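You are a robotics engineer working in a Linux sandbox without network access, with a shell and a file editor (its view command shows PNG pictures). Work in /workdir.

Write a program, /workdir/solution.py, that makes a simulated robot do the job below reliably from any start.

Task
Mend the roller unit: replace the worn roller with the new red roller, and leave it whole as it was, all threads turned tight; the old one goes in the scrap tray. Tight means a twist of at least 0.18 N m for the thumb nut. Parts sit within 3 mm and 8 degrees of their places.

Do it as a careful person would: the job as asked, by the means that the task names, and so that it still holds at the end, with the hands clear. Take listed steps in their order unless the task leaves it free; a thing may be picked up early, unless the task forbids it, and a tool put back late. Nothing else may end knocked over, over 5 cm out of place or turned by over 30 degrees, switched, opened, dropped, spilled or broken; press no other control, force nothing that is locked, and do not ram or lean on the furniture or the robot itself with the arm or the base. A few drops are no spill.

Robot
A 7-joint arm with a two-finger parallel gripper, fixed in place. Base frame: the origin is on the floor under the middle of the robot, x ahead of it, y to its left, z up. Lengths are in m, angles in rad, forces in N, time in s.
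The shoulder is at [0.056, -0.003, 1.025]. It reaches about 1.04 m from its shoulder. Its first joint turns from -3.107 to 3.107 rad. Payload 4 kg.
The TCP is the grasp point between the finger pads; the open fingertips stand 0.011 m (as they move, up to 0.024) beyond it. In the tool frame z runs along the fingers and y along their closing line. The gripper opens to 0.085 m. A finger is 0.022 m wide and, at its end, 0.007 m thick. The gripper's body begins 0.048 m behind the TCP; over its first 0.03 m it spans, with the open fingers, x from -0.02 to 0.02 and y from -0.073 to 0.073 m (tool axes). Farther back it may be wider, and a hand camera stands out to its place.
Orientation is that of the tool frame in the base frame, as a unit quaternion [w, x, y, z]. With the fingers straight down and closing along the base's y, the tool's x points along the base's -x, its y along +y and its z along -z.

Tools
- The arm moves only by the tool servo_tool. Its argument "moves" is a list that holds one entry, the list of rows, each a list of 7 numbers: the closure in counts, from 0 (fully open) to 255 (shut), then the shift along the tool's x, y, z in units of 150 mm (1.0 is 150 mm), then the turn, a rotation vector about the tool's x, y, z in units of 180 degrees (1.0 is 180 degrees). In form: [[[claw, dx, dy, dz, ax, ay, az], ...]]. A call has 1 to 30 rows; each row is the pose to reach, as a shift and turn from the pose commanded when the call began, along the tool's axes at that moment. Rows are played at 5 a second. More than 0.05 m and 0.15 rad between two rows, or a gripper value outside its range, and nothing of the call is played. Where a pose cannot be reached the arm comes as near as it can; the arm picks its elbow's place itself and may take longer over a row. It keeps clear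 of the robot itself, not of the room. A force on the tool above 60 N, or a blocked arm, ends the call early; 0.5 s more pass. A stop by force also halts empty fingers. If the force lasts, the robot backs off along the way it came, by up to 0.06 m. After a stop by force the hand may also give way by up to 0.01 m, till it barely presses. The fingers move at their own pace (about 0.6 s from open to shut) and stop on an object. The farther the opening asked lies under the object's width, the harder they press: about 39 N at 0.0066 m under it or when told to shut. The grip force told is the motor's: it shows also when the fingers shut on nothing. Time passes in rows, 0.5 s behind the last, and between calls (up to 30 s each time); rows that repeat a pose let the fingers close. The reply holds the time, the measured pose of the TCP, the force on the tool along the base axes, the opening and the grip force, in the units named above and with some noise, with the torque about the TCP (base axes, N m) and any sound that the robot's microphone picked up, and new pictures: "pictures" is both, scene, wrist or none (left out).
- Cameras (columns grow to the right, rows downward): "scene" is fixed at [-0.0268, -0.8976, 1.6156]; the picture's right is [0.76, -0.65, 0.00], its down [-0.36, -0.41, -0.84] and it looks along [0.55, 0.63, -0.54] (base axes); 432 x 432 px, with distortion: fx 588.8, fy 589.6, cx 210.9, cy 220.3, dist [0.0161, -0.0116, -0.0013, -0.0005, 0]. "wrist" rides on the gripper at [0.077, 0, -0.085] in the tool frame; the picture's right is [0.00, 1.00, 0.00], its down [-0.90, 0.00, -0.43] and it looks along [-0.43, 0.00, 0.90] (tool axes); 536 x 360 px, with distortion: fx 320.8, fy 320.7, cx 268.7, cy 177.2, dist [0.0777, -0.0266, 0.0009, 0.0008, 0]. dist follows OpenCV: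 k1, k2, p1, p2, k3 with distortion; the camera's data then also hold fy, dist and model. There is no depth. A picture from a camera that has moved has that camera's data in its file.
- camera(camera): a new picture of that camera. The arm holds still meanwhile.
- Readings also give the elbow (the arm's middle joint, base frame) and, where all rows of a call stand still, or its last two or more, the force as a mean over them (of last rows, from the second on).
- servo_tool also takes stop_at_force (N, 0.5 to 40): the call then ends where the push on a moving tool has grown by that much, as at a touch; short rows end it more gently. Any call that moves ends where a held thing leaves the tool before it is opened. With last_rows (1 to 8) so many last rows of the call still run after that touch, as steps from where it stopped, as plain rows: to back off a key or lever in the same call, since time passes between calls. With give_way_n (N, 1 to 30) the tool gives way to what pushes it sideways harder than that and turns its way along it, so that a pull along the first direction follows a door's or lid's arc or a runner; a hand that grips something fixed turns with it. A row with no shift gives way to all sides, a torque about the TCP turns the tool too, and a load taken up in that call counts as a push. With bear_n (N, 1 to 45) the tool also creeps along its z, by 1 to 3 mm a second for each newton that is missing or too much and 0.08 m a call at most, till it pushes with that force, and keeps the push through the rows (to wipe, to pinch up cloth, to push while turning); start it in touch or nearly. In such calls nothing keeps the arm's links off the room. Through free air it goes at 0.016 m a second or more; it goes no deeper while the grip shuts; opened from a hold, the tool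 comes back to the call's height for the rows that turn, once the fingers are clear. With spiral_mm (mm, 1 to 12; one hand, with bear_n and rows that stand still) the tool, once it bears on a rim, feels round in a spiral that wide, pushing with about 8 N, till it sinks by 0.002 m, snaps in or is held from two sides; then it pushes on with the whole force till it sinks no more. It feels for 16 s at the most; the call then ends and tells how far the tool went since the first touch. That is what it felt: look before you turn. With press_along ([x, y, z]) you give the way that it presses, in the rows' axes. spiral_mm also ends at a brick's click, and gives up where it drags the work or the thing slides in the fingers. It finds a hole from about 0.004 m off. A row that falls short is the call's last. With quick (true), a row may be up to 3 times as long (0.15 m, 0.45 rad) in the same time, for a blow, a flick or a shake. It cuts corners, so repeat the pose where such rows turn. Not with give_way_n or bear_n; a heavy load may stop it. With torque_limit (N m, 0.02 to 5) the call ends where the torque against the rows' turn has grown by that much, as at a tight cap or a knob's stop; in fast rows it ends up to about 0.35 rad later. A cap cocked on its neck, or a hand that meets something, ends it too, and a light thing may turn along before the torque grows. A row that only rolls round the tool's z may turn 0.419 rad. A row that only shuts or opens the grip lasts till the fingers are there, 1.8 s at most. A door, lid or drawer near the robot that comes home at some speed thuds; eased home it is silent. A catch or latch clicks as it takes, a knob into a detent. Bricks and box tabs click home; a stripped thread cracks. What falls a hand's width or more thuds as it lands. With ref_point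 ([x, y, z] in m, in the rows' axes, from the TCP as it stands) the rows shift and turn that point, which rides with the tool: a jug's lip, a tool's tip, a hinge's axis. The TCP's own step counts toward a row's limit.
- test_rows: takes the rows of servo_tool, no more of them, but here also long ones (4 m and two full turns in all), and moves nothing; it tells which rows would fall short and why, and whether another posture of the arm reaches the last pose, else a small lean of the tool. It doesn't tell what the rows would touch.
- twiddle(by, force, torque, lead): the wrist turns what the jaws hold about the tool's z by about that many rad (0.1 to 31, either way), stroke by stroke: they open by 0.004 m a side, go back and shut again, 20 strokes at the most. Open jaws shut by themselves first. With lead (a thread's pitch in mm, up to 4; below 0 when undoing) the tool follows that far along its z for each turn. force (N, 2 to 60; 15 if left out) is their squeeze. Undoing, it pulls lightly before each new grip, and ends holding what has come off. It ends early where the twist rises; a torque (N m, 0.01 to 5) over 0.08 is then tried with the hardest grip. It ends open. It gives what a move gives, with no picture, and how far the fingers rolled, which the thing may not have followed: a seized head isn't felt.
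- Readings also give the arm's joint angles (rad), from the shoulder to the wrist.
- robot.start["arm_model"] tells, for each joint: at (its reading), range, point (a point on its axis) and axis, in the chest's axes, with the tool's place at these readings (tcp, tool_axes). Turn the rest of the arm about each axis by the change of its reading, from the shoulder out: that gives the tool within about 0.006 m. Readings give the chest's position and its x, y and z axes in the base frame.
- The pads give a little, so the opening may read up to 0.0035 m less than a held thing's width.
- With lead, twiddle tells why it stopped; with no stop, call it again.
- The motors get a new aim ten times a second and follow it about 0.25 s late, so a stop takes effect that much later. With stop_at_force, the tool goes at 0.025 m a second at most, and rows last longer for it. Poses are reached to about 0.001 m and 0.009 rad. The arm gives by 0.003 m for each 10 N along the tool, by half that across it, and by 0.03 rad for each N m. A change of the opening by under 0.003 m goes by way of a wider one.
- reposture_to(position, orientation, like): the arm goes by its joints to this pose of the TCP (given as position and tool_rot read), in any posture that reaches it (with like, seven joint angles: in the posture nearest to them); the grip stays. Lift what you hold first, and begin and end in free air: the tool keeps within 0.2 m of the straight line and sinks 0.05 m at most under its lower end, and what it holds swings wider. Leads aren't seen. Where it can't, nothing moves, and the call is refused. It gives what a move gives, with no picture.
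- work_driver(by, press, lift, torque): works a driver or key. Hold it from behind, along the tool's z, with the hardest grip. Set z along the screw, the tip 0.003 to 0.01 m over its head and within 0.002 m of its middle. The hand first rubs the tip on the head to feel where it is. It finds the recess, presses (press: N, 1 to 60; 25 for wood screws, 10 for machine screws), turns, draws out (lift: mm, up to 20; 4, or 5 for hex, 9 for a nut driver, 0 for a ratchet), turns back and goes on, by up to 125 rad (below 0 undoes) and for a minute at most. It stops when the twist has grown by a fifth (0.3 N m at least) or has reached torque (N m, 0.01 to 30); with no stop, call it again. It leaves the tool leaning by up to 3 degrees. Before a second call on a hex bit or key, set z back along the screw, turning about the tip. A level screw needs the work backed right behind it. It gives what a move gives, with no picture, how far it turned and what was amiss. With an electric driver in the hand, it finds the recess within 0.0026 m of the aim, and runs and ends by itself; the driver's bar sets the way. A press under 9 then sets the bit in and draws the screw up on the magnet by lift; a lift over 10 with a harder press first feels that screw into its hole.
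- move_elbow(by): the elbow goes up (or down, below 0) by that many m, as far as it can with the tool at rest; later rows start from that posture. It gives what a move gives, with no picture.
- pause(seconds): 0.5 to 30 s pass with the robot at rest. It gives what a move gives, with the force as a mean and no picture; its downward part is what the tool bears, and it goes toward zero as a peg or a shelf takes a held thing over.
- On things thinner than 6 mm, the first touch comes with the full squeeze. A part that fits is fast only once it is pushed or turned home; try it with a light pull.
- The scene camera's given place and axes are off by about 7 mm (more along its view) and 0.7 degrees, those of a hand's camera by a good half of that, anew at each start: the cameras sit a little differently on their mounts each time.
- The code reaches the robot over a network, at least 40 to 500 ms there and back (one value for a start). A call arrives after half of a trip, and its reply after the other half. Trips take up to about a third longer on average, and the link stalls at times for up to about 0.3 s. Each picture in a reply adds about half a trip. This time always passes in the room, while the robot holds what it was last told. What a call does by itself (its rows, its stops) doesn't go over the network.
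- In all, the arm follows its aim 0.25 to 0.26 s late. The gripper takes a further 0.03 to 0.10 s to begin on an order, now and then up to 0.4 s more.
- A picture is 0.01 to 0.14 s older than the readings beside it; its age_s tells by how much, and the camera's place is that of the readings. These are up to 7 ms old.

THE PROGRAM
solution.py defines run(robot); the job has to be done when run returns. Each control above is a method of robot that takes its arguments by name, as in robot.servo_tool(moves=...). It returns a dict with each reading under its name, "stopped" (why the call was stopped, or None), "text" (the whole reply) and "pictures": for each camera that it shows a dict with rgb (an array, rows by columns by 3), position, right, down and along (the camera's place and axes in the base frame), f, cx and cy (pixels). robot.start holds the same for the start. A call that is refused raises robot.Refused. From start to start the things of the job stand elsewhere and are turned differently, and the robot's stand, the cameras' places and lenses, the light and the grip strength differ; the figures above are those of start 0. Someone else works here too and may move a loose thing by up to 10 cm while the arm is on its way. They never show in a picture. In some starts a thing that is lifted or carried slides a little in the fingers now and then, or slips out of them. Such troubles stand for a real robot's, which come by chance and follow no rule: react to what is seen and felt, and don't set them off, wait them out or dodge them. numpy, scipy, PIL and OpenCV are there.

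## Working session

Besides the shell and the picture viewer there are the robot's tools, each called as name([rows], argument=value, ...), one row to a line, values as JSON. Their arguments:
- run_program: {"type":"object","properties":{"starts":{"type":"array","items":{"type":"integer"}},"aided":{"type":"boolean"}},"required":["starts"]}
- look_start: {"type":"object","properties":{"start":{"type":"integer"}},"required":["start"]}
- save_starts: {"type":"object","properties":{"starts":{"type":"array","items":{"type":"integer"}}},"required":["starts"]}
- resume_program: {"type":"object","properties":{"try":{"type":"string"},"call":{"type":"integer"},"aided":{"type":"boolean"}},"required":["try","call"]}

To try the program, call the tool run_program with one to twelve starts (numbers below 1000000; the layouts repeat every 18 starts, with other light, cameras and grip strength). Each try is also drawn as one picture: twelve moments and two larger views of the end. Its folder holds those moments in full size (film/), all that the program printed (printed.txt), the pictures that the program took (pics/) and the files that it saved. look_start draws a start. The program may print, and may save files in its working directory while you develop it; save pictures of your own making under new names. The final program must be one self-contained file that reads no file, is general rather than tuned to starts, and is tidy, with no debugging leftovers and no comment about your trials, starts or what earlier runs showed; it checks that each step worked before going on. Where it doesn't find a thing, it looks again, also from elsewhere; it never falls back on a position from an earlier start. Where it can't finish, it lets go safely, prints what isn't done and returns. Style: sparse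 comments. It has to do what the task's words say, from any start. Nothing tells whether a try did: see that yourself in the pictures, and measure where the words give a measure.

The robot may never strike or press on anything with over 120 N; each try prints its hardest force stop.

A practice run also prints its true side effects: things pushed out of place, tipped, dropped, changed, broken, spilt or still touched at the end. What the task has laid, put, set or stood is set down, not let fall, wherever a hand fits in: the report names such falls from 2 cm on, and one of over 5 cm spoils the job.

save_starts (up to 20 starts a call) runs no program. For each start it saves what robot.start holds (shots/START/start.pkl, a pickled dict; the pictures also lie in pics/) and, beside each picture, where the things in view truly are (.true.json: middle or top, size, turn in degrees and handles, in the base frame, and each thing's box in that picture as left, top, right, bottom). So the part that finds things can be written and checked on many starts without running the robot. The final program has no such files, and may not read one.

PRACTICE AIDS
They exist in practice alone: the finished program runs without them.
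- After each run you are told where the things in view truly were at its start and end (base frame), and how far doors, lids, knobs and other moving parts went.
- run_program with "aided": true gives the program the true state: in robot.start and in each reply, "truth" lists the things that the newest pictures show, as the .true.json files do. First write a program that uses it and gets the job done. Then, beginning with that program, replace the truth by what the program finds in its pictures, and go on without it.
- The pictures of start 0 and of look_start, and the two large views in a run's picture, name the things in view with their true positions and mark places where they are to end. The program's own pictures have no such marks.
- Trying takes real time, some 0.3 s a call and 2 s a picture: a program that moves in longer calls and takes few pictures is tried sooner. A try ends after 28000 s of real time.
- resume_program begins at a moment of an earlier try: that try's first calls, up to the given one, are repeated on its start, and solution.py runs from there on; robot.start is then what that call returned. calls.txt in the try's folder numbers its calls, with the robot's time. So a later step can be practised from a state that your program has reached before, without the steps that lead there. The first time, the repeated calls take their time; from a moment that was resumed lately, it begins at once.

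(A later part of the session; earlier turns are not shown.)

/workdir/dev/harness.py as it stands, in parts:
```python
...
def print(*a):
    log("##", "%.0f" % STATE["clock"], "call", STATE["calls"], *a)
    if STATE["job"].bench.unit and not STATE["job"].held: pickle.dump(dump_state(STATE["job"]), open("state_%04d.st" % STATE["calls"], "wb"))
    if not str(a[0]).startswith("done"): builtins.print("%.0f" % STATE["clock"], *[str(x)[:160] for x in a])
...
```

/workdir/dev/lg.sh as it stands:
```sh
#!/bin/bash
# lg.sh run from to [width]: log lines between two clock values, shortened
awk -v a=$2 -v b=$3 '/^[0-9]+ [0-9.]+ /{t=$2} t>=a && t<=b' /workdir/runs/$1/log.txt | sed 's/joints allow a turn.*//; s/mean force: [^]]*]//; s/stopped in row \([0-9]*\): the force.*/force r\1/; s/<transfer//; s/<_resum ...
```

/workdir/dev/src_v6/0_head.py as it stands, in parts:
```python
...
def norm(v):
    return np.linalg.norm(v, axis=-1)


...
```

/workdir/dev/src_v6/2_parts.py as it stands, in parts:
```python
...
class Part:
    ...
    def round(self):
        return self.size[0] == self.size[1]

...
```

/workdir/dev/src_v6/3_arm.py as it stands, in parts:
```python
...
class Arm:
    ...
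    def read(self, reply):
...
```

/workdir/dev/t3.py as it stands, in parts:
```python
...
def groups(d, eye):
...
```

```bash
cd /workdir; cmp solution.py dev/clean_v6.py && echo "solution.py is clean v6"; ls runs | tail -11; cat /tmp/g.py; cat dev/tools.py; cat dev/res.sh
```

```text
solution.py is clean v6
039_start204
040_start300
040_start301
040_start302
040_start303
040_start304
040_start305
040_start306
040_start307
040_start308
040_start309
exec(open('/workdir/dev/tools.py').read())
import sys
ims=[]
for f in sys.argv[2:]:
    v=load(glob.glob('/workdir/runs/'+f+'*.pkl')[0]); P=v.extra['parts']
    ims.append(overlay(v,[(tray_outline,Pose(*P['scrap tray'][:2]))] if 'scrap tray' in P else [],sc=1))
sheet(ims,int(sys.argv[1]))
import pickle, glob, os, time
for _f in sorted(glob.glob('/workdir/dev/src/*.py')): exec(compile(open(_f).read(), _f, 'exec'))
def load(f, mount=None):
    d = pickle.load(open(f, 'rb'))
    T = Pose(d['p'], d['R'])
    eye = mount if isinstance(mount, Pose) else Pose(*d['eye']) if 'eye' in d else T.inverse() * camera_pose(d['P'])
    v = View(d['P'], T, d.get('gap', 0.085), eye)
    v.truth = d.get('truth'); v.name = os.path.basename(f)[:-4]; v.extra = d; v.rgb = d['P']['rgb'].astype(np.float32); v.tool = Pose(d['p'], d['R']); v.gap = d.get('gap')
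    return v
def overlay(v, items, sc=3, crop=None, blockers=(), text=''):
    im = cv2.resize(np.clip((v.rgb / 255) ** 0.8 * 255, 0, 255).astype(np.uint8)[:, :, ::-1], None, fx=sc, fy=sc, interpolation=cv2.INTER_CUBIC)
    for outline, pose in items:
        for u in v.trace(outline, pose, blockers)[1]:
            cv2.circle(im, tuple(int(round(t * 4)) for t in (u + 0.5) * sc - 0.5), 4, (255, 0, 255), -1, cv2.LINE_AA, 2)
    if crop is not None:
        u = (v.project(crop[0]) * sc).astype(int); h = int(crop[1] * sc)
        im = cv2.copyMakeBorder(im, 2000, 2000, 2000, 2000, 0)[u[1] + 2000 - h:u[1] + 2000 + h, u[0] + 2000 - h:u[0] + 2000 + h].copy()
    cv2.putText(im, v.name + ' ' + text, (3, 12), 0, 0.4, (0, 255, 255), 1)
    return im
def sheet(ims, cols, out='/tmp/b.png'):
    h = max(i.shape[0] for i in ims); w = max(i.shape[1] for i in ims); rows = -(-len(ims) // cols)
    M = np.zeros((rows * h, cols * w, 3), np.uint8)
    for k, i in enumerate(ims): M[(k // cols) * h:(k // cols) * h + i.shape[0], (k % cols) * w:(k % cols) * w + i.shape[1]] = i
    cv2.imwrite(out, M)
#!/bin/bash
# res.sh STATEFILE 'python body using job' : solution.py = source + harness + state + script
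cd /workdir; python3 - "$1" "$2" <<'P' > /tmp/extra.py
import sys,base64,zlib,textwrap
print('CFG["state"]=%r'%base64.b64encode(zlib.compress(open(sys.argv[1],'rb').read())).decode())
print('def _resume(job):\n'+textwrap.indent(sys.argv[2],'    ')+'\nCFG["resume"]=_resume')
P
dev/build.sh dev/harness.py /tmp/extra.py
```

```bash
cd /workdir; dev/lg.sh 040_start300 700 830 260 | head -90; ls runs/040_start300 | grep -v "^state" | tail -40 | tr '\n' ' '
```

```text
285 700.2 fingers<close_on<pick 2  [0.6599, -0.1005, 0.8486] yaw 1.572 tilt 0.002 J[-0.2 0.9 -0.1 1.1 0.1 1.1 -1.4] F [0.7, -0.3, 0.5] gap 0.0563 30.3 
286 703.1 feel<lift<pick 11 {'saf': 8} [0.6596, -0.0998, 0.889] yaw 1.572 tilt 0.002 J[-0.2 0.8 -0.1 1.1 0.1 1.2 -1.4] F [0.0, -0.4, -1.8] gap 0.0563 30.3 
## DROP top plate row 8 of 17
287 708.0 travel<set_down<park 14  [0.5453, -0.0995, 0.8264] yaw 1.572 tilt 0.003 J[-0.3 0.7 -0.1 1.6 0.1 0.8 -1.4] F [0.3, -0.7, -0.1] gap 0.0001 25.0 
## 708 call 287 top plate: it slipped out of the fingers
288 709.6 fingers<spread<lookouts<search_long<locate 2  [0.5453, -0.0995, 0.8265] yaw 1.572 tilt 0.003 J[-0.3 0.7 -0.1 1.6 0.1 0.8 -1.4] F [-0.1, -0.5, -0.3] gap 0.0851 0.1 
289 711.9 travel<lookouts<search_long<locate 8  [0.5455, -0.0982, 0.959] yaw 1.574 tilt 0.006 J[-0.3 0.5 -0.1 1.5 0.1 1.2 -1.4] F [0.0, 0.1, -0.2] gap 0.0851 0.2 
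290 712.7 look<lookouts<search_long<locate 1  [0.5456, -0.0981, 0.9588] yaw 1.574 tilt 0.006 J[-0.3 0.5 -0.1 1.5 0.1 1.2 -1.4] F [0.4, 0.8, -0.3] gap 0.0851 0.0 
   PIC 042_lookouts
291 717.0 travel<lookouts<search_long<locate 17  [0.5446, -0.0999, 0.9589] yaw -3.138 tilt 0.002 J[-0.5 0.6 -0.5 1.4 0.3 1.2 -0.0] F [-0.3, 0.1, -0.3] gap 0.0851 0.1 
292 717.8 look<lookouts<search_long<locate 1  [0.5446, -0.0999, 0.9591] yaw -3.140 tilt 0.002 J[-0.5 0.6 -0.5 1.4 0.3 1.2 -0.0] F [-0.7, -0.2, -1.0] gap 0.0851 0.0 
   PIC 043_lookouts
293 722.0 travel<lookouts<search_long<locate 17  [0.5446, -0.0991, 0.9602] yaw -1.571 tilt 0.006 J[-0.7 0.7 -0.9 1.4 0.5 1.3 1.3] F [-0.5, -0.5, -0.3] gap 0.0851 0.0 
294 722.9 look<lookouts<search_long<locate 1  [0.5447, -0.099, 0.9604] yaw -1.572 tilt 0.006 J[-0.7 0.7 -0.9 1.4 0.5 1.3 1.3] F [-0.1, 0.0, -0.4] gap 0.0851 0.0 
   PIC 044_lookouts
     ev tumbled top plate 0.88 [ 0.5817 -0.1037  0.7587] h 1.596 tilt 21
295 729.6 fingers<spread<close_on<pick<stand_up 2  [0.5447, -0.099, 0.9604] yaw -1.572 tilt 0.006 J[-0.7 0.7 -0.9 1.4 0.5 1.3 1.3] F [1.3, 0.3, 0.3] gap 0.0624 0.1 
296 735.2 travel<close_on<pick<stand_up 24  [0.5715, -0.049, 0.8381] yaw 2.238 tilt 0.006 J[-0.2 0.7 -0.2 1.6 0.1 0.9 -0.9] F [1.2, 0.0, -1.7] gap 0.0624 0.0 
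297 737.2 travel<close_on<pick<stand_up 7  [0.5791, -0.0361, 0.8385] yaw 1.596 tilt 0.004 J[-0.1 0.7 0.0 1.5 -0.0 0.9 -1.5] F [-0.4, -0.4, -1.6] gap 0.0624 0.0 
298 741.7 feel<close_on<pick<stand_up 19 {'saf': 6} [0.5773, -0.0352, 0.7663] yaw 1.596 tilt 0.003 J[-0.1 0.8 0.0 1.6 -0.0 0.7 -1.5] F [-0.2, -0.4, 0.3] gap 0.0624 0.0 
299 742.5 settle<close_on<pick<stand_up 1  [0.5777, -0.0353, 0.7654] yaw 1.596 tilt 0.004 J[-0.1 0.8 0.0 1.6 -0.0 0.7 -1.5] F [-0.8, -0.4, -0.1] gap 0.0624 0.1 
300 744.4 fingers<close_on<pick<stand_up 2  [0.5782, -0.0355, 0.7709] yaw 1.593 tilt 0.004 J[-0.1 0.8 0.0 1.6 -0.0 0.7 -1.5] F [-2.7, -0.3, 11.0] gap 0.0 20.9 
301 746.8 fingers<close_on<pick<stand_up 2  [0.579, -0.0356, 0.7713] yaw 1.593 tilt 0.004 J[-0.1 0.8 0.0 1.6 -0.0 0.7 -1.5] F [-0.3, -0.3, -0.5] gap 0.0611 0.0 
302 748.9 feel<rise<close_on<pick<stand_up 7 {'saf': 20} [0.5782, -0.036, 0.7956] yaw 1.593 tilt 0.006 J[-0.1 0.8 0.0 1.6 -0.0 0.8 -1.5] F [0.8, 0.1, -1.2] gap 0.0611 0.0 
## 749 call 302 top plate: the fingers did not close on it
303 749.9 feel<rise<spread<lookouts<search_long 2 {'saf': 20} [0.5785, -0.0357, 0.8027] yaw 1.593 tilt 0.004 J[-0.1 0.8 0.0 1.6 -0.0 0.8 -1.5] F [0.0, -1.0, -0.2] gap 0.0611 0.0 
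304 751.2 fingers<spread<lookouts<search_long<locate 2  [0.5784, -0.0359, 0.8027] yaw 1.593 tilt 0.004 J[-0.1 0.8 0.0 1.6 -0.0 0.8 -1.5] F [-0.5, 0.3, 0.8] gap 0.085 0.1 
305 753.8 travel<lookouts<search_long<locate 10  [0.5783, -0.1059, 0.9586] yaw 1.576 tilt 0.004 J[-0.2 0.6 0.0 1.3 -0.0 1.2 -1.3] F [0.9, -0.8, 0.1] gap 0.085 0.2 
306 754.7 look<lookouts<search_long<locate 1  [0.5782, -0.1056, 0.9583] yaw 1.576 tilt 0.004 J[-0.2 0.6 0.0 1.3 -0.0 1.2 -1.3] F [0.7, 0.5, 0.4] gap 0.085 0.1 
   PIC 045_lookouts
307 758.9 travel<lookouts<search_long<locate 17  [0.5788, -0.104, 0.9601] yaw -3.140 tilt 0.006 J[-0.4 0.6 -0.3 1.3 0.2 1.2 0.1] F [0.5, 0.1, 0.0] gap 0.085 0.0 
308 759.7 look<lookouts<search_long<locate 1  [0.5787, -0.104, 0.9603] yaw -3.140 tilt 0.006 J[-0.4 0.6 -0.3 1.3 0.2 1.2 0.1] F [0.4, -0.6, -0.3] gap 0.085 0.0 
   PIC 046_lookouts
309 763.9 travel<lookouts<search_long<locate 17  [0.5786, -0.1041, 0.9596] yaw -1.568 tilt 0.003 J[-0.6 0.7 -0.7 1.3 0.5 1.3 1.4] F [0.2, -1.0, 0.5] gap 0.085 0.1 
310 764.7 look<lookouts<search_long<locate 1  [0.5785, -0.1041, 0.9592] yaw -1.569 tilt 0.003 J[-0.6 0.7 -0.7 1.3 0.5 1.3 1.4] F [-0.4, 0.4, 0.7] gap 0.085 0.0 
   PIC 047_lookouts
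     ev tumbled top plate 0.89 [ 0.5884 -0.1035  0.7506] h 1.609 tilt 3
311 772.6 fingers<spread<close_on<pick 2  [0.5785, -0.1041, 0.9593] yaw -1.569 tilt 0.003 J[-0.6 0.7 -0.7 1.3 0.5 1.3 1.4] F [0.8, -0.2, 0.7] gap 0.0626 0.0 
312 778.1 travel<close_on<pick 24  [0.5842, -0.101, 0.8459] yaw 2.570 tilt 0.002 J[-0.3 0.7 -0.1 1.5 0.1 1.0 -0.5] F [0.0, 0.1, -0.3] gap 0.0626 0.0 
313 781.6 travel<close_on<pick 14  [0.5887, -0.1007, 0.8454] yaw 1.608 tilt 0.241 J[0.1 0.7 0.3 1.5 0.1 0.9 -1.5] F [1.0, -0.6, 0.5] gap 0.0626 0.0 
314 785.7 feel<close_on<pick 19 {'saf': 6} [0.5882, -0.1001, 0.7865] yaw 1.608 tilt 0.241 J[0.1 0.8 0.3 1.6 0.1 0.7 -1.5] F [0.1, 0.4, 0.2] gap 0.0626 0.0 STOP force r17
315 787.7 feel<rise<close_on<pick 7 {'saf': 20} [0.5887, -0.0998, 0.8167] yaw 1.608 tilt 0.241 J[0.1 0.8 0.3 1.5 0.1 0.8 -1.5] F [0.1, 0.6, 0.6] gap 0.0626 0.1 
## 788 call 315 top plate: the fingers met something on the way down
316 793.8 travel<see_loose<locate 24  [0.5885, -0.1007, 0.8477] yaw -2.616 tilt 0.009 J[-0.4 0.8 -0.4 1.4 0.3 1.0 0.5] F [0.0, -0.4, -0.9] gap 0.0626 0.1 
317 797.5 travel<see_loose<locate 15  [0.5882, -0.1002, 0.8461] yaw -1.531 tilt 0.241 J[-0.4 0.8 -0.5 1.5 0.7 1.1 1.2] F [0.0, 0.3, -0.5] gap 0.0626 0.1 
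318 798.3 look<see_loose<locate 1  [0.5881, -0.1001, 0.846] yaw -1.531 tilt 0.240 J[-0.4 0.8 -0.5 1.5 0.7 1.1 1.2] F [-0.3, -0.4, 0.4] gap 0.0626 0.1 
   PIC 048_see_loose
     ev see_loose top plate 0.87 [ 0.588  -0.1041  0.7421] h 1.609 up 1.00
319 804.2 feel<close_on<pick 19 {'saf': 6} [0.5867, -0.1002, 0.7836] yaw -1.529 tilt 0.241 J[-0.3 0.9 -0.5 1.6 0.8 0.9 1.1] F [0.9, -0.2, -0.5] gap 0.0626 0.1 STOP force r18
320 806.2 feel<rise<close_on<pick 7 {'saf': 20} [0.5879, -0.1004, 0.8144] yaw -1.530 tilt 0.241 J[-0.3 0.8 -0.5 1.5 0.8 1.0 1.1] F [0.2, -0.1, 0.7] gap 0.0626 0.0 
## 806 call 320 top plate: the fingers met something on the way down
321 812.2 travel<see_loose<locate 24  [0.5892, -0.1045, 0.8474] yaw 2.794 tilt 0.006 J[-0.3 0.7 -0.2 1.4 0.1 1.0 -0.3] F [-1.1, 0.2, -0.4] gap 0.0626 0.0 
322 815.9 travel<see_loose<locate 15  [0.5889, -0.1049, 0.8449] yaw 1.607 tilt 0.115 J[-0.2 0.8 0.1 1.4 -0.2 1.0 -1.2] F [0.0, -0.7, -0.4] gap 0.0626 0.2 
323 816.7 look<see_loose<locate 1  [0.5889, -0.1049, 0.8448] yaw 1.607 tilt 0.115 J[-0.2 0.8 0.1 1.4 -0.2 1.0 -1.2] F [-0.2, 0.4, -1.1] gap 0.0626 0.0 
   PIC 049_see_loose
     ev see_loose top plate 0.87 [ 0.5881 -0.1036  0.7421] h 1.611 up 1.00
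324 819.9 travel<close_on<pick 4  [0.5885, -0.1063, 0.8449] yaw 1.614 tilt 0.237 J[-0.3 0.8 0.0 1.4 -0.3 1.1 -1.1] F [-0.6, 0.0, 0.2] gap 0.0626 0.0 
325 824.0 feel<close_on<pick 19 {'saf': 6} [0.5888, -0.1075, 0.7867] yaw 1.613 tilt 0.237 J[-0.3 0.9 0.0 1.4 -0.3 1.0 -1.0] F [-0.6, 0.5, 1.8] gap 0.0626 0.0 STOP force r18
326 826.1 feel<rise<close_on<pick 7 {'saf': 20} [0.5888, -0.1078, 0.8158] yaw 1.614 tilt 0.235 J[-0.3 0.8 0.0 1.4 -0.3 1.0 -1.0] F [-0.8, -0.3, -0.5] gap 0.0626 0.1 
## 826 call 326 top plate: the fingers met something on the way down
024_see_on_studs.pkl 025_see_on_studs.pkl 026_see_loose.pkl 027_see_on_studs.pkl 028_lookouts.pkl 029_see_loose.pkl 030_lookouts.pkl 031_lookouts.pkl 032_lookouts.pkl 033_see_on_studs.pkl 034_see_on_studs.pkl 035_lookouts.pkl 036_lookouts.pkl 037_lookouts.pkl 038_lookouts.pkl 039_see_loose.pkl 040_see_loose.pkl 041_see_on_studs.pkl 042_lookouts.pkl 043_lookouts.pkl 044_lookouts.pkl 045_lookouts.pkl 046_lookouts.pkl 047_lookouts.pkl 048_see_loose.pkl 049_see_loose.pkl 050_see_loose.pkl 051_see_loose.pkl 052_see_loose.pkl 053_see_loose.pkl 054_see_loose.pkl 055_see_loose.pkl 056_see_loose.pkl calls.txt film film.png log.txt pics printed.txt solution.py 
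```

```bash
cd /workdir; ls runs/040_start302 runs/040_start303 runs/040_start308 | grep pkl | tr '\n' ' '; python3 /tmp/g.py 3 040_start300/042 040_start300/045 040_start300/048 040_start302/031 040_start302/032 040_start302/034 040_start303/047 040_start308/020 040_start308/023
```

```text
001_survey.pkl 002_survey.pkl 003_survey.pkl 004_survey.pkl 005_survey.pkl 006_calibrate.pkl 007_calibrate.pkl 008_calibrate.pkl 009_calibrate.pkl 010_calibrate.pkl 011_see_on_studs.pkl 012_lookouts.pkl 013_see_loose.pkl 014_see_loose.pkl 015_see_on_studs.pkl 016_see_loose.pkl 017_see_on_studs.pkl 018_lookouts.pkl 019_lookouts.pkl 020_lookouts.pkl 021_lookouts.pkl 022_lookouts.pkl 023_lookouts.pkl 024_see_on_studs.pkl 025_see_loose.pkl 026_see_on_studs.pkl 027_see_loose.pkl 028_see_on_studs.pkl 029_see_loose.pkl 030_find_worn.pkl 031_see_on_studs.pkl 032_lookouts.pkl 033_see_loose.pkl 034_see_loose.pkl 035_see_loose.pkl 036_see_loose.pkl 037_see_loose.pkl 038_see_loose.pkl 039_see_loose.pkl 040_see_loose.pkl 041_see_loose.pkl 042_see_loose.pkl 043_see_loose.pkl 001_survey.pkl 002_survey.pkl 003_survey.pkl 004_survey.pkl 005_survey.pkl 006_calibrate.pkl 007_calibrate.pkl 008_calibrate.pkl 009_calibrate.pkl 010_calibrate.pkl 011_see_on_studs.pkl 012_lookouts.pkl 013_see_loose.pkl 014_see_loose.pkl 015_see_on_studs.pkl 016_see_loose.pkl 017_see_on_studs.pkl 018_lookouts.pkl 019_lookouts.pkl 020_lookouts.pkl 021_lookouts.pkl 022_lookouts.pkl 023_lookouts.pkl 024_see_on_studs.pkl 025_see_loose.pkl 026_see_on_studs.pkl 027_see_loose.pkl 028_see_on_studs.pkl 029_see_loose.pkl 030_find_worn.pkl 031_see_on_studs.pkl 032_see_loose.pkl 033_find_tray.pkl 034_see_on_studs.pkl 035_find_tray.pkl 036_see_on_studs.pkl 037_find_tray.pkl 038_see_loose.pkl 039_see_loose.pkl 040_gauge.pkl 041_see_on_studs.pkl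 042_see_loose.pkl 043_gauge.pkl 044_see_on_studs.pkl 045_see_loose.pkl 046_lookouts.pkl 047_lookouts.pkl 048_lookouts.pkl 049_see_loose.pkl 050_see_loose.pkl 051_see_loose.pkl 052_see_loose.pkl 053_see_loose.pkl 054_see_loose.pkl 055_see_loose.pkl 056_see_loose.pkl 057_see_loose.pkl 058_see_loose.pkl 001_survey.pkl 002_survey.pkl 003_survey.pkl 004_survey.pkl 005_survey.pkl 006_calibrate.pkl 007_calibrate.pkl 008_calibrate.pkl 009_calibrate.pkl 010_calibrate.pkl 011_see_on_studs.pkl 012_see_loose.pkl 013_see_on_studs.pkl 014_lookouts.pkl 015_see_loose.pkl 016_see_loose.pkl 017_see_loose.pkl 018_see_loose.pkl 019_see_on_studs.pkl 020_lookouts.pkl 021_lookouts.pkl 022_lookouts.pkl 023_lookouts.pkl 024_lookouts.pkl 025_lookouts.pkl 
```

View /tmp/b.png

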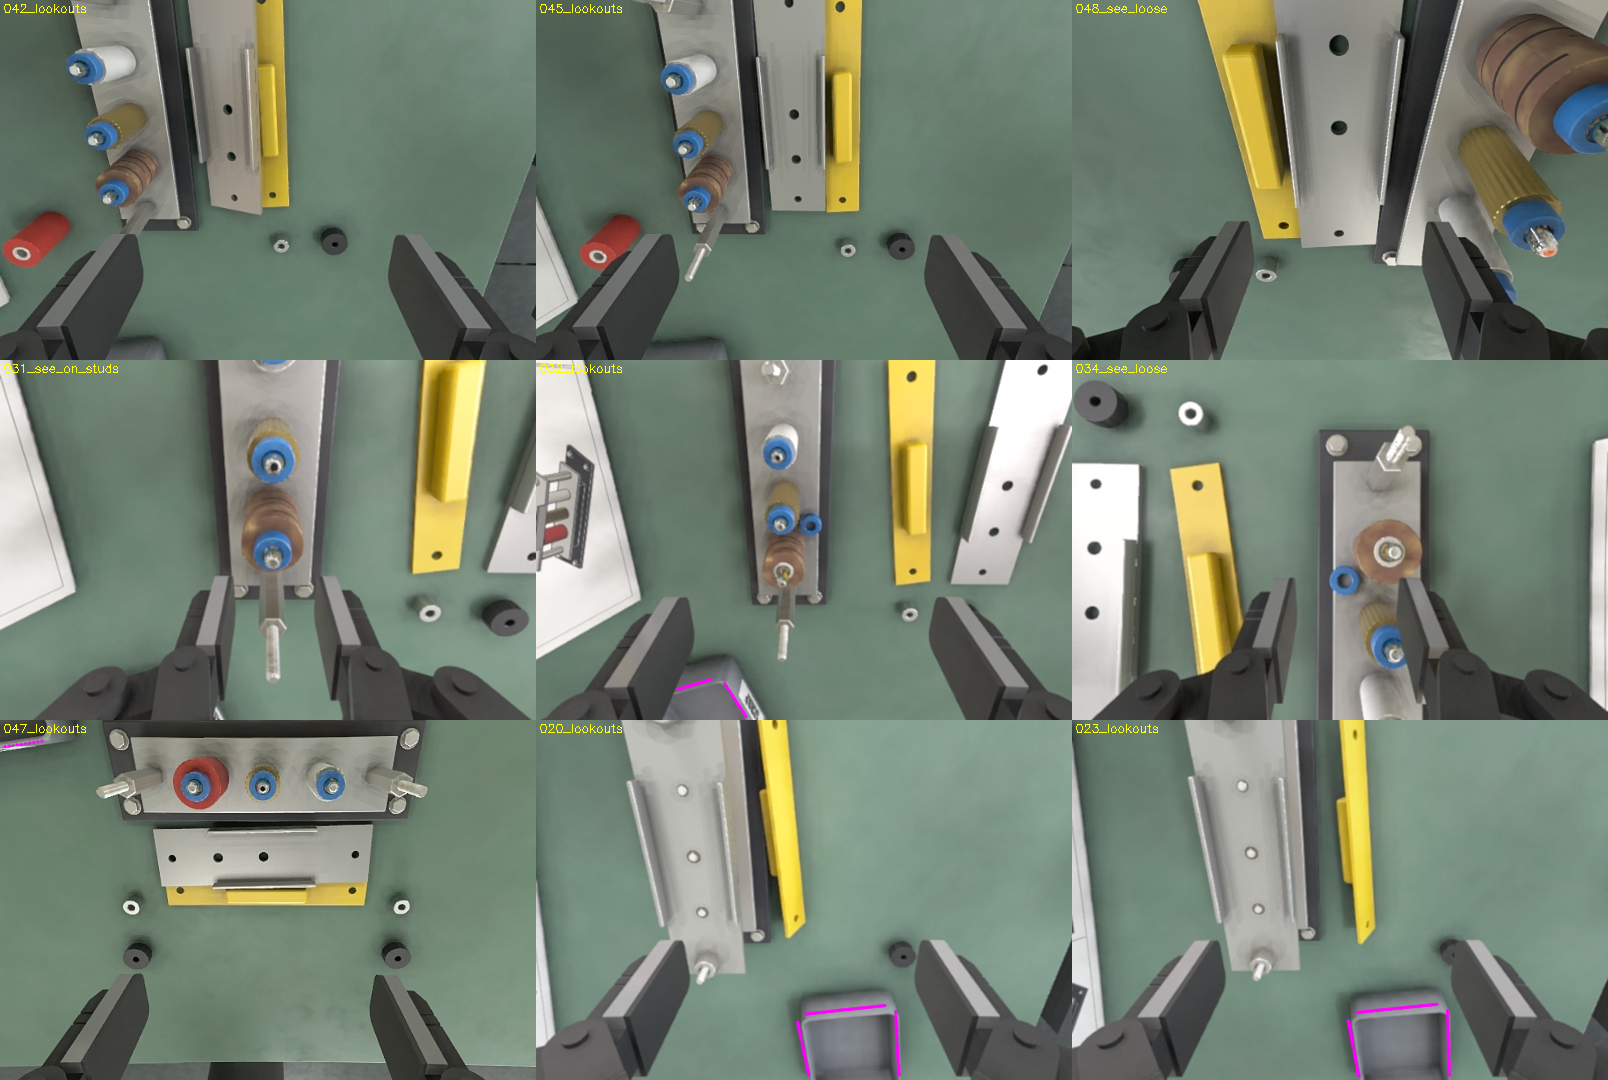

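```bash
cd /workdir; dev/lg.sh 040_start302 628 720 250 | head -50; echo; dev/lg.sh 040_start308 505 650 250 | head -70
```

```text
250 629.1 feel<lift<pick 7 {'saf': 8} [0.6603, -0.0059, 0.869] yaw 1.574 tilt 0.003 J[0.0 0.8 0.0 1.2 -0.0 1.2 -1.5] F [0.0, -0.1, -0.5] gap 0.0173 40.7 
## DROP thrust collar row 2 of 18
251 632.3 travel<set_down<park 8  [0.6411, -0.0594, 0.8827] yaw 1.576 tilt 0.003 J[-0.1 0.8 0.0 1.2 -0.0 1.1 -1.4] F [-0.2, -0.5, -0.1] gap 0.0 30.8 
## 632 call 251 thrust collar: it slipped out of the fingers
252 634.1 fingers<spread<lookouts<search_small<locate 2  [0.6411, -0.0594, 0.8827] yaw 1.576 tilt 0.003 J[-0.1 0.8 0.0 1.2 -0.0 1.1 -1.4] F [0.9, 0.6, 0.1] gap 0.0852 0.1 
253 635.7 travel<lookouts<search_small<locate 4  [0.642, -0.0581, 0.9406] yaw 1.568 tilt 0.003 J[-0.1 0.7 0.1 1.1 -0.0 1.3 -1.4] F [0.7, 0.0, 0.6] gap 0.0852 0.1 
254 636.7 look<lookouts<search_small<locate 1  [0.6419, -0.0581, 0.9402] yaw 1.568 tilt 0.003 J[-0.1 0.7 0.1 1.1 -0.0 1.3 -1.4] F [-0.3, 0.1, -0.7] gap 0.0852 0.2 
   PIC 032_lookouts
     ev sightings thrust collar 0.68 [ 0.6391 -0.0246  0.7659] h 0.000 up 1.00
     ev sightings thrust collar 0.28 [ 0.6371 -0.024   0.7749] h 0.828 up -0.00
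255 644.0 fingers<spread<see_loose<search_small<locate 2  [0.6419, -0.0581, 0.9403] yaw 1.568 tilt 0.003 J[-0.1 0.7 0.1 1.1 -0.0 1.3 -1.4] F [0.4, 0.9, -0.1] gap 0.0394 0.1 
256 646.4 travel<see_loose<search_small<locate 7  [0.6393, -0.0323, 0.8651] yaw 1.567 tilt 0.480 J[-0.4 0.9 -0.2 1.2 -0.3 1.2 -1.2] F [0.4, -0.4, 0.5] gap 0.0394 0.2 
257 647.4 look<see_loose<search_small<locate 1  [0.6394, -0.032, 0.8655] yaw 1.570 tilt 0.478 J[-0.4 0.9 -0.2 1.2 -0.3 1.2 -1.2] F [0.0, 0.0, -0.3] gap 0.0394 0.1 
   PIC 033_see_loose
     ev see_loose thrust collar 0.76 [ 0.6387 -0.0243  0.7659] h 0.000 up 1.00
     ev sightings thrust collar 0.76 [ 0.6387 -0.0243  0.7659] h 0.000 up 1.00
     ev sightings thrust collar 0.35 [ 0.6389 -0.0252  0.7749] h -3.139 up -0.00
     ev sightings thrust collar 0.38 [ 0.6388 -0.0164  0.7749] h 0.007 up 0.00
     ev sightings thrust collar 0.26 [ 0.639  -0.0279  0.7749] h 0.247 up -0.00
258 654.7 fingers<spread<close_on<pick 2  [0.6394, -0.032, 0.8654] yaw 1.570 tilt 0.480 J[-0.4 0.9 -0.2 1.2 -0.3 1.2 -1.2] F [-0.1, 0.9, 0.3] gap 0.0234 0.0 
259 657.4 feel<close_on<pick 17 {'saf': 6} [0.6396, -0.0309, 0.8374] yaw 1.570 tilt 0.480 J[-0.4 0.9 -0.2 1.2 -0.3 1.2 -1.1] F [0.2, -0.2, 0.7] gap 0.0234 0.0 STOP force r10
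260 659.6 feel<rise<close_on<pick 7 {'saf': 20} [0.6388, -0.0314, 0.8668] yaw 1.570 tilt 0.478 J[-0.4 0.9 -0.2 1.2 -0.3 1.2 -1.2] F [0.4, 0.5, 0.2] gap 0.0234 0.0 
## 660 call 260 thrust collar: the fingers met something on the way down
261 666.0 fingers<spread<see_loose<locate 2  [0.6386, -0.0313, 0.8663] yaw 1.570 tilt 0.480 J[-0.4 0.9 -0.2 1.2 -0.3 1.2 -1.2] F [-0.5, -0.3, -0.1] gap 0.0397 0.1 
262 671.7 travel<see_loose<locate 24  [0.6383, -0.0321, 0.8665] yaw -2.871 tilt 0.004 J[-0.3 0.8 -0.4 1.2 0.3 1.1 0.1] F [-0.5, 0.1, 0.3] gap 0.0397 0.1 
263 676.3 travel<see_loose<locate 19  [0.6387, -0.0333, 0.8668] yaw -1.567 tilt 0.481 J[-0.7 1.1 -0.9 1.1 0.3 1.2 1.6] F [1.1, -0.9, 0.1] gap 0.0397 0.0 
264 677.3 look<see_loose<locate 1  [0.6387, -0.0332, 0.8668] yaw -1.567 tilt 0.480 J[-0.7 1.1 -0.9 1.1 0.3 1.2 1.6] F [-0.3, 0.5, -0.2] gap 0.0397 0.1 
   PIC 034_see_loose
     ev see_loose thrust collar 0.73 [ 0.6387 -0.0246  0.7659] h 0.000 up 1.00
265 684.0 fingers<spread<close_on<pick 2  [0.6387, -0.0332, 0.8667] yaw -1.567 tilt 0.480 J[-0.7 1.1 -0.9 1.1 0.3 1.2 1.6] F [-0.8, 0.0, -0.7] gap 0.0237 0.1 
266 687.0 feel<close_on<pick 18 {'saf': 6} [0.6392, -0.0336, 0.836] yaw -1.567 tilt 0.483 J[-0.7 1.1 -0.9 1.2 0.3 1.2 1.6] F [-0.7, -0.8, 1.3] gap 0.0237 0.1 STOP force r11
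267 689.1 feel<rise<close_on<pick 7 {'saf': 20} [0.6389, -0.0312, 0.8656] yaw -1.567 tilt 0.480 J[-0.7 1.1 -0.9 1.2 0.3 1.2 1.6] F [0.0, -0.2, -0.5] gap 0.0237 0.0 
## 689 call 267 thrust collar: the fingers met something on the way down
268 695.8 fingers<spread<see_loose<locate 2  [0.6388, -0.0313, 0.8651] yaw -1.567 tilt 0.480 J[-0.7 1.1 -0.9 1.1 0.3 1.2 1.6] F [0.8, -1.1, 0.1] gap 0.0396 0.0 
269 701.4 travel<see_loose<locate 24  [0.6381, -0.0302, 0.8661] yaw 2.869 tilt 0.004 J[-0.2 0.8 -0.2 1.2 0.2 1.1 -0.4] F [-0.4, -0.1, 0.6] gap 0.0396 0.0 
270 705.6 travel<see_loose<locate 17  [0.6391, -0.0285, 0.8656] yaw 1.570 tilt 0.235 J[-0.2 0.8 -0.0 1.2 -0.2 1.1 -1.3] F [-0.5, -0.6, -0.4] gap 0.0396 0.0 
271 706.6 look<see_loose<locate 1  [0.6391, -0.0285, 0.8658] yaw 1.570 tilt 0.235 J[-0.2 0.8 -0.0 1.2 -0.2 1.1 -1.3] F [-0.4, 0.0, 0.1] gap 0.0396 0.0 
   PIC 035_see_loose
     ev see_loose thrust collar 0.77 [ 0.639  -0.0244  0.7659] h 0.000 up 1.00
272 713.4 fingers<spread<close_on<pick 2  [0.6391, -0.0285, 0.8657] yaw 1.570 tilt 0.235 J[-0.2 0.8 -0.0 1.2 -0.2 1.1 -1.3] F [-0.3, -0.1, -0.4] gap 0.0237 0.2 
273 716.2 feel<close_on<pick 17 {'saf': 6} [0.6386, -0.0286, 0.8388] yaw 1.570 tilt 0.237 J[-0.2 0.9 -0.0 1.3 -0.2 1.1 -1.3] F [0.1, -0.1, 2.0] gap 0.0237 0.0 STOP force r10
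274 718.4 feel<rise<close_on<pick 7 {'saf': 20} [0.6385, -0.0294, 0.8684] yaw 1.570 tilt 0.235 J[-0.2 0.8 -0.0 1.2 -0.2 1.2 -1.3] F [0.8, 0.8, -0.1] gap 0.0237 0.1 
## 718 call 274 thrust collar: the fingers met something on the way down

188 505.9 fingers<close_on<pick 2  [0.5597, -0.0502, 0.876] yaw 1.572 tilt 0.002 J[-0.3 0.6 -0.3 1.6 0.2 1.0 -1.6] F [-0.4, -0.1, 0.7] gap 0.0161 45.0 
189 508.0 feel<lift<pick 6 {'saf': 8} [0.5597, -0.0506, 0.8983] yaw 1.572 tilt 0.002 J[-0.3 0.6 -0.3 1.5 0.2 1.0 -1.6] F [0.4, -0.6, 0.0] gap 0.0161 44.6 
## DROP finger guard row 4 of 20
190 511.5 travel<set_down<park 10  [0.4829, -0.0498, 0.8963] yaw 1.572 tilt 0.006 J[-0.3 0.5 -0.3 1.8 0.2 0.9 -1.6] F [-0.1, 0.1, 1.3] gap 0.0002 35.9  heard: thud
## 512 call 190 finger guard: it slipped out of the fingers
191 513.4 fingers<spread<lookouts<search_long<locate 2  [0.4829, -0.0498, 0.8963] yaw 1.572 tilt 0.006 J[-0.3 0.5 -0.3 1.8 0.2 0.9 -1.6] F [-0.6, 0.9, 0.8] gap 0.0847 0.1 
192 515.5 travel<lookouts<search_long<locate 6  [0.4835, -0.0497, 0.9607] yaw 1.574 tilt 0.003 J[-0.3 0.4 -0.3 1.7 0.1 1.1 -1.6] F [0.5, -0.5, -0.4] gap 0.0854 0.1 
193 516.6 look<lookouts<search_long<locate 1  [0.4835, -0.0497, 0.9604] yaw 1.574 tilt 0.004 J[-0.3 0.4 -0.3 1.7 0.1 1.1 -1.6] F [-0.1, 0.8, -0.2] gap 0.0854 0.0 
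   PIC 020_lookouts
194 521.1 travel<lookouts<search_long<locate 17  [0.4825, -0.0505, 0.9595] yaw 3.140 tilt 0.006 J[-0.6 0.4 -0.7 1.7 0.3 1.1 -0.2] F [0.2, -0.6, 0.5] gap 0.0847 0.1 
195 522.2 look<lookouts<search_long<locate 1  [0.4828, -0.05, 0.9596] yaw 3.140 tilt 0.006 J[-0.6 0.4 -0.7 1.7 0.3 1.1 -0.2] F [-0.6, -0.2, -0.1] gap 0.0847 0.0 
   PIC 021_lookouts
196 526.8 travel<lookouts<search_long<locate 17  [0.4833, -0.0497, 0.9596] yaw -1.572 tilt 0.006 J[-0.8 0.6 -1.1 1.7 0.6 1.2 1.2] F [0.4, 1.0, -0.8] gap 0.0847 0.1 
197 527.9 look<lookouts<search_long<locate 1  [0.4833, -0.0498, 0.9598] yaw -1.572 tilt 0.006 J[-0.8 0.6 -1.1 1.7 0.6 1.2 1.1] F [0.4, -0.4, -0.7] gap 0.0847 0.1 
   PIC 022_lookouts
     ev tumbled finger guard 0.93 [ 0.5069 -0.0458  0.7516] h 1.658 tilt 120
198 536.2 fingers<spread<draw_clear<pick<stand_up 2  [0.4833, -0.0498, 0.9598] yaw -1.572 tilt 0.006 J[-0.8 0.6 -1.1 1.7 0.6 1.2 1.1] F [-0.4, 0.3, -0.4] gap 0.0201 0.3 
199 540.4 travel<draw_clear<pick<stand_up 16  [0.5035, -0.046, 0.8744] yaw -3.058 tilt 0.003 J[-0.5 0.6 -0.6 1.8 0.4 0.9 -0.2] F [-0.6, -0.5, 0.8] gap 0.0201 0.0 
200 545.2 feel<lower<draw_clear<pick<stand_up 20 {'saf': 4} [0.5034, -0.0458, 0.796] yaw -3.056 tilt 0.003 J[-0.4 0.7 -0.5 1.8 0.5 0.7 -0.3] F [-0.4, -0.2, -0.1] gap 0.0201 0.0 
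201 546.6 feel<lower<draw_clear<pick<stand_up 21 {'saf': 3} [0.5037, -0.0461, 0.7957] yaw -3.056 tilt 0.003 J[-0.4 0.7 -0.5 1.8 0.5 0.7 -0.3] F [-0.6, -0.1, 0.2] gap 0.0201 0.0 STOP force r3
202 548.1 draw_clear<pick<stand_up 3 {'bear_n': 5} [0.5036, -0.0461, 0.7956] yaw -3.056 tilt 0.002 J[-0.4 0.7 -0.5 1.8 0.5 0.7 -0.3] F [0.2, -1.4, 5.6] gap 0.0201 0.6 
203 555.0 draw_clear<pick<stand_up 30 {'bear_n': 5} [0.4851, -0.0362, 0.7955] yaw -3.058 tilt 0.003 J[-0.4 0.7 -0.5 1.9 0.5 0.7 -0.3] F [0.6, -0.2, 5.8] gap 0.0201 0.1 
204 557.7 feel<rise<draw_clear<pick<stand_up 9 {'saf': 20} [0.4833, -0.0356, 0.8326] yaw -3.056 tilt 0.003 J[-0.5 0.6 -0.5 1.9 0.5 0.8 -0.3] F [-0.7, 0.9, 1.1] gap 0.0201 0.1 
## 558 call 204 finger guard: it lay too close to its neighbours to be gripped
205 559.4 fingers<spread<lookouts<search_long<locate 2  [0.4833, -0.0355, 0.8325] yaw -3.056 tilt 0.003 J[-0.5 0.6 -0.5 1.9 0.5 0.8 -0.3] F [-0.1, -0.2, -0.4] gap 0.0852 0.1 
206 563.9 travel<lookouts<search_long<locate 18  [0.4982, -0.0466, 0.9604] yaw 1.571 tilt 0.006 J[-0.2 0.4 -0.2 1.7 0.1 1.1 -1.5] F [-0.8, 0.0, -0.6] gap 0.0852 0.0 
207 565.0 look<lookouts<search_long<locate 1  [0.4981, -0.0466, 0.9602] yaw 1.571 tilt 0.006 J[-0.2 0.4 -0.2 1.7 0.1 1.1 -1.5] F [-0.7, -0.9, -0.1] gap 0.0852 0.0 
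   PIC 023_lookouts
208 569.6 travel<lookouts<search_long<locate 17  [0.4984, -0.047, 0.9603] yaw -3.136 tilt 0.002 J[-0.5 0.5 -0.6 1.6 0.3 1.1 -0.1] F [-0.8, -1.1, 0.0] gap 0.0852 0.0 
209 570.7 look<lookouts<search_long<locate 1  [0.4984, -0.047, 0.9603] yaw -3.138 tilt 0.002 J[-0.5 0.5 -0.6 1.6 0.3 1.1 -0.1] F [-0.6, -0.4, 0.3] gap 0.0852 0.0 
   PIC 024_lookouts
210 575.3 travel<lookouts<search_long<locate 17  [0.4981, -0.0464, 0.9598] yaw -1.568 tilt 0.003 J[-0.7 0.6 -1.0 1.6 0.5 1.2 1.2] F [0.3, 0.2, -1.1] gap 0.0852 0.1 
211 576.4 look<lookouts<search_long<locate 1  [0.4981, -0.0464, 0.9599] yaw -1.568 tilt 0.003 J[-0.7 0.6 -1.0 1.6 0.5 1.2 1.2] F [0.3, -0.3, 0.1] gap 0.0852 0.1 
   PIC 025_lookouts
     ev tumbled finger guard 0.90 [ 0.4869 -0.0355  0.7524] h 1.667 tilt 120
212 584.4 fingers<spread<close_on<pick<stand_up 2  [0.4981, -0.0464, 0.9599] yaw -1.568 tilt 0.003 J[-0.7 0.6 -1.0 1.6 0.5 1.2 1.2] F [0.2, -1.2, -1.0] gap 0.0223 0.0 
213 590.2 travel<close_on<pick<stand_up 24  [0.4829, 0.0204, 0.8351] yaw 2.539 tilt 0.008 J[-0.2 0.6 -0.3 1.9 0.2 0.7 -0.9] F [-0.2, -0.1, 0.2] gap 0.0223 0.0 
214 594.1 travel<close_on<pick<stand_up 15  [0.4776, 0.0471, 0.8243] yaw 1.666 tilt 0.479 J[0.6 0.7 0.3 1.9 0.4 0.8 -2.1] F [0.6, -0.8, 0.3] gap 0.0223 0.1 
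215 597.4 feel<close_on<pick<stand_up 12 {'saf': 6} [0.4775, 0.0469, 0.7774] yaw 1.667 tilt 0.480 J[0.6 0.8 0.3 1.9 0.4 0.7 -2.2] F [0.3, -0.7, 0.0] gap 0.0223 0.0 
216 598.5 settle<close_on<pick<stand_up 1  [0.4786, 0.0462, 0.777] yaw 1.667 tilt 0.480 J[0.6 0.8 0.3 1.9 0.4 0.7 -2.2] F [0.8, 0.0, 0.0] gap 0.0223 0.1 
217 599.6 settle<close_on<pick<stand_up 1  [0.4775, 0.0468, 0.7758] yaw 1.667 tilt 0.480 J[0.6 0.8 0.3 1.9 0.4 0.7 -2.2] F [-0.2, -0.7, 0.1] gap 0.0223 0.0 
218 601.3 fingers<close_on<pick<stand_up 2  [0.478, 0.0468, 0.7789] yaw 1.666 tilt 0.479 J[0.6 0.8 0.3 1.9 0.4 0.7 -2.2] F [0.0, -0.1, 4.3] gap 0.0038 41.0 
219 603.4 feel<lift<pick<stand_up 6 {'saf': 8} [0.4781, 0.0468, 0.7985] yaw 1.666 tilt 0.479 J[0.6 0.7 0.3 1.9 0.4 0.7 -2.2] F [-0.4, 0.2, 0.2] gap 0.0038 41.4 
## 603 call 219 Stopped: there is no room for the finger guard
## 603 call 219 Not done: take off the finger guard; take off the left spacer sleeve; take off the right spacer sleeve; take off the top plate; tell which roller is worn; take off the thrust collar; put the worn roller in the scrap tray; fit the red 
220 636.0 feel<withdraw 20 {'saf': 3} [0.4777, 0.0466, 0.7791] yaw 1.667 tilt 0.480 J[0.6 0.8 0.3 1.9 0.4 0.7 -2.2] F [-0.4, 0.5, 0.4] gap 0.0038 40.9 STOP force r9
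221 637.5 fingers<withdraw 2  [0.4777, 0.0466, 0.7791] yaw 1.667 tilt 0.480 J[0.6 0.8 0.3 1.9 0.4 0.7 -2.2] F [-0.4, -0.2, -0.5] gap 0.0157 0.2 
222 643.2 feel<rise<withdraw 24 {'saf': 20} [0.4776, 0.0472, 0.897] yaw 1.667 tilt 0.478 J[0.7 0.5 0.3 1.8 0.4 1.0 -2.1] F [-0.3, -0.3, -0.4] gap 0.0157 0.1 
223 647.9 feel<rise<withdraw 19 {'saf': 20} [0.4781, 0.0466, 0.9903] yaw 1.665 tilt 0.477 J[0.7 0.4 0.3 1.7 0.3 1.2 -2.0] F [0.1, 0.9, 0.7] gap 0.0157 0.0 
```

```bash
cd /workdir; cat > /tmp/s.py <<'EOF'
import glob,re,numpy as np
rows=[]
for f in sorted(glob.glob('runs/0*/log.txt')):
    L=open(f).read().split('\n')
    for i,l in enumerate(L):
        m=re.match(r'## (\d+) call \d+ (.*): it slipped out',l)
        if not m: continue
        inj=any('DROP' in x for x in L[max(0,i-3):i])
        prev=L[i-1]
        p=re.search(r'\[(-?[\d.]+), (-?[\d.]+), (-?[\d.]+)\]',prev)
        if not p: continue
        p=np.array(p.groups(),float)
        rest=None
        for x in L[i+1:i+400]:
            if x.startswith('##') and 'DROP' in x: break
            e=re.match(r'\s+ev see_loose %s ([\d.]+) \[(.*?)\]'%m[2],x)
            if e and float(e[1])>0.6: rest=np.array(e[2].split(),float); break
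        rows.append((f.split('/')[1],m[2],inj,p,rest,prev.split()[2][:40],prev.split()[3], 'STOP' in prev and prev[prev.index('STOP'):][:60]))
print('real:')
for r in rows:
    if not r[2]: print(r[0],r[1],'h %.3f'%(r[3][2]-0.764),'went',None if r[4] is None else round(float(np.linalg.norm((r[4]-r[3])[:2])),3),r[5:])
for kind in ('nut','sleeve','collar','roller'):
    d=[(round(r[3][2]-0.764,2),None if r[4] is None else round(float(np.linalg.norm((r[4]-r[3])[:2])),2)) for r in rows if r[2] and kind in r[1]]
    print(kind,sorted(d,key=lambda t:t[0]))
EOF
python3 /tmp/s.py; dev/lg.sh 040_start301 955 966 250;  dev/lg.sh 040_start306 707 716 250
```

```text
real:
025_start4 right thumb nut h 0.063 went 0.022 ('travel<set_down<park<transfer', '24', 'STOP stopped in row 24: the held thing left the tool; the co')
027_start9 left spacer sleeve h 0.023 went 0.01 ('feel<lift<stand_up<transfer<_resume', '6', False)
028_start1 right thumb nut h 0.059 went 0.093 ('travel<set_down<park<stand_up<transfer', '18', 'STOP stopped in row 9: the held thing left the tool; the com')
034_start117 finger guard h 0.111 went 0.128 ('travel<set_down<park<transfer', '17', 'STOP stopped in row 8: the held thing left the tool; the com')
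034_start117 top plate h 0.097 went None ('travel<insert<transfer', '13', 'STOP stopped in row 9: the held thing left the tool; the com')
034_start119 left spacer sleeve h 0.114 went 0.135 ('feel<lift<pick<transfer', '9', 'STOP stopped in row 7: the force on the tool changed by as m')
034_start119 thrust collar h 0.022 went 0.006 ('feel<lift<pick<transfer', '6', False)
034_start119 thrust collar h 0.118 went 0.036 ('travel<insert<transfer', '22', 'STOP stopped in row 13: the held thing left the tool; the co')
040_start305 right spacer sleeve h 0.059 went 0.048 ('travel<set_down<park<transfer', '12', 'STOP stopped in row 12: the held thing left the tool; the co')
040_start306 left spacer sleeve h 0.061 went 0.076 ('travel<set_down<park<transfer', '12', 'STOP stopped in row 12: the held thing left the tool; the co')
040_start308 right thumb nut h 0.014 went 0.048 ('feel<lower<set_down<park<transfer', '13', False)
nut [(np.float64(0.07), 0.01), (np.float64(0.07), 0.05), (np.float64(0.07), 0.02), (np.float64(0.07), 0.04), (np.float64(0.07), 0.02), (np.float64(0.07), 0.02), (np.float64(0.08), 0.02), (np.float64(0.08), 0.03), (np.float64(0.08), 0.01), (np.float64(0.08), 0.04), (np.float64(0.09), 0.01), (np.float64(0.1), 0.03), (np.float64(0.12), None), (np.float64(0.12), 0.15), (np.float64(0.12), 0.01), (np.float64(0.13), 0.18), (np.float64(0.13), None), (np.float64(0.13), 0.05), (np.float64(0.13), 0.08), (np.float64(0.13), 0.1), (np.float64(0.13), 0.04), (np.float64(0.13), 0.21), (np.float64(0.13), None), (np.float64(0.13), 0.04), (np.float64(0.13), 0.03), (np.float64(0.13), 0.04), (np.float64(0.13), 0.14), (np.float64(0.14), None), (np.float64(0.14), 0.23), (np.float64(0.15), None), (np.float64(0.15), 0.07)]
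sleeve [(np.float64(0.06), 0.01), (np.float64(0.08), 0.01), (np.float64(0.08), 0.02), (np.float64(0.08), 0.01), (np.float64(0.1), 0.01), (np.float64(0.1), 0.01), (np.float64(0.1), 0.01), (np.float64(0.1), 0.28), (np.float64(0.11), 0.07), (np.float64(0.11), 0.1), (np.float64(0.11), 0.01), (np.float64(0.12), 0.02), (np.float64(0.12), 0.03), (np.float64(0.13), 0.01), (np.float64(0.13), 0.11), (np.float64(0.13), 0.03), (np.float64(0.13), 0.07), (np.float64(0.13), 0.04), (np.float64(0.13), 0.08), (np.float64(0.13), 0.1), (np.float64(0.13), None), (np.float64(0.13), 0.1), (np.float64(0.13), 0.04), (np.float64(0.13), 0.11), (np.float64(0.14), 0.12), (np.float64(0.14), None), (np.float64(0.14), 0.12), (np.float64(0.14), 0.03), (np.float64(0.14), 0.14), (np.float64(0.14), None), (np.float64(0.14), 0.09), (np.float64(0.14), 0.07), (np.float64(0.14), 0.06), (np.float64(0.14), 0.02)]
collar [(np.float64(0.1), 0.01), (np.float64(0.1), 0.08), (np.float64(0.1), 0.01), (np.float64(0.1), 0.09), (np.float64(0.1), 0.05), (np.float64(0.1), 0.03), (np.float64(0.1), 0.24), (np.float64(0.1), 0.2), (np.float64(0.1), 0.1), (np.float64(0.1), None), (np.float64(0.1), 0.04), (np.float64(0.1), 0.03), (np.float64(0.1), 0.01), (np.float64(0.11), 0.29), (np.float64(0.11), 0.04), (np.float64(0.12), 0.04), (np.float64(0.12), 0.1)]
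roller [(np.float64(0.08), 0.03), (np.float64(0.08), 0.02), (np.float64(0.09), 0.0), (np.float64(0.09), 0.07), (np.float64(0.1), 0.01), (np.float64(0.11), 0.0), (np.float64(0.11), 0.0), (np.float64(0.11), 0.03), (np.float64(0.12), 0.02), (np.float64(0.13), None), (np.float64(0.13), 0.0), (np.float64(0.14), 0.09), (np.float64(0.14), 0.0), (np.float64(0.15), 0.07), (np.float64(0.15), None), (np.float64(0.15), 0.02), (np.float64(0.15), 0.31), (np.float64(0.15), 0.18), (np.float64(0.15), 0.21), (np.float64(0.15), None), (np.float64(0.15), None), (np.float64(0.15), 0.0), (np.float64(0.15), 0.02), (np.float64(0.15), 0.08), (np.float64(0.15), 0.2), (np.float64(0.16), 0.03), (np.float64(0.16), None), (np.float64(0.17), 0.23), (np.float64(0.17), 0.18), (np.float64(0.17), 0.02), (np.float64(0.17), 0.28)]
421 956.4 feel<close_on<pick 13 {'saf': 6} [0.5252, -0.1923, 0.7674] yaw -1.564 tilt 0.003 J[-0.6 0.8 -0.4 1.6 0.4 0.7 1.6] F [-0.3, -0.7, 0.7] gap 0.0409 0.1 
422 957.7 fingers<close_on<pick 2  [0.5254, -0.1925, 0.7677] yaw -1.564 tilt 0.000 J[-0.6 0.8 -0.4 1.6 0.4 0.7 1.6] F [0.3, 0.6, 0.1] gap 0.0266 36.7 
423 959.5 feel<lift<pick 6 {'saf': 8} [0.5258, -0.1924, 0.7884] yaw -1.564 tilt 0.000 J[-0.6 0.8 -0.4 1.6 0.4 0.8 1.7] F [0.4, 1.3, -0.5] gap 0.0266 37.0 
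## DROP right thumb nut row 13 of 18
424 964.8 travel<insert 19  [0.7102, -0.1364, 0.9099] yaw -1.443 tilt 0.003 J[-0.3 1.0 -0.4 0.7 0.4 1.5 1.8] F [0.1, 0.1, -0.5] gap 0.0 29.6  heard: thud, thud
## 965 call 424 right thumb nut: it slipped out of the fingers
253 707.2 settle<close_on<pick 1  [0.7103, -0.2374, 0.8576] yaw 1.572 tilt 0.002 J[-0.3 1.1 0.2 0.6 -0.2 1.4 -1.2] F [-0.3, 0.7, 0.3] gap 0.0298 0.1 
254 708.8 fingers<close_on<pick 2  [0.71, -0.2374, 0.8588] yaw 1.572 tilt 0.002 J[-0.3 1.1 0.2 0.6 -0.2 1.4 -1.2] F [1.0, 0.6, 0.5] gap 0.0151 33.3 
255 711.6 feel<lift<pick 9 {'saf': 8} [0.7092, -0.2373, 0.8954] yaw 1.572 tilt 0.003 J[-0.3 1.1 0.2 0.5 -0.2 1.6 -1.2] F [-0.8, 0.1, 0.5] gap 0.0151 33.7 
## DROP right spacer sleeve row 1 of 14
256 714.6 travel<set_down<park 7  [0.6739, -0.2512, 0.9085] yaw 1.572 tilt 0.006 J[-0.3 1.0 0.2 0.7 -0.1 1.5 -1.1] F [0.5, -0.4, 0.3] gap 0.0003 24.1  heard: thud, thud
## 715 call 256 right spacer sleeve: it slipped out of the fingers
```

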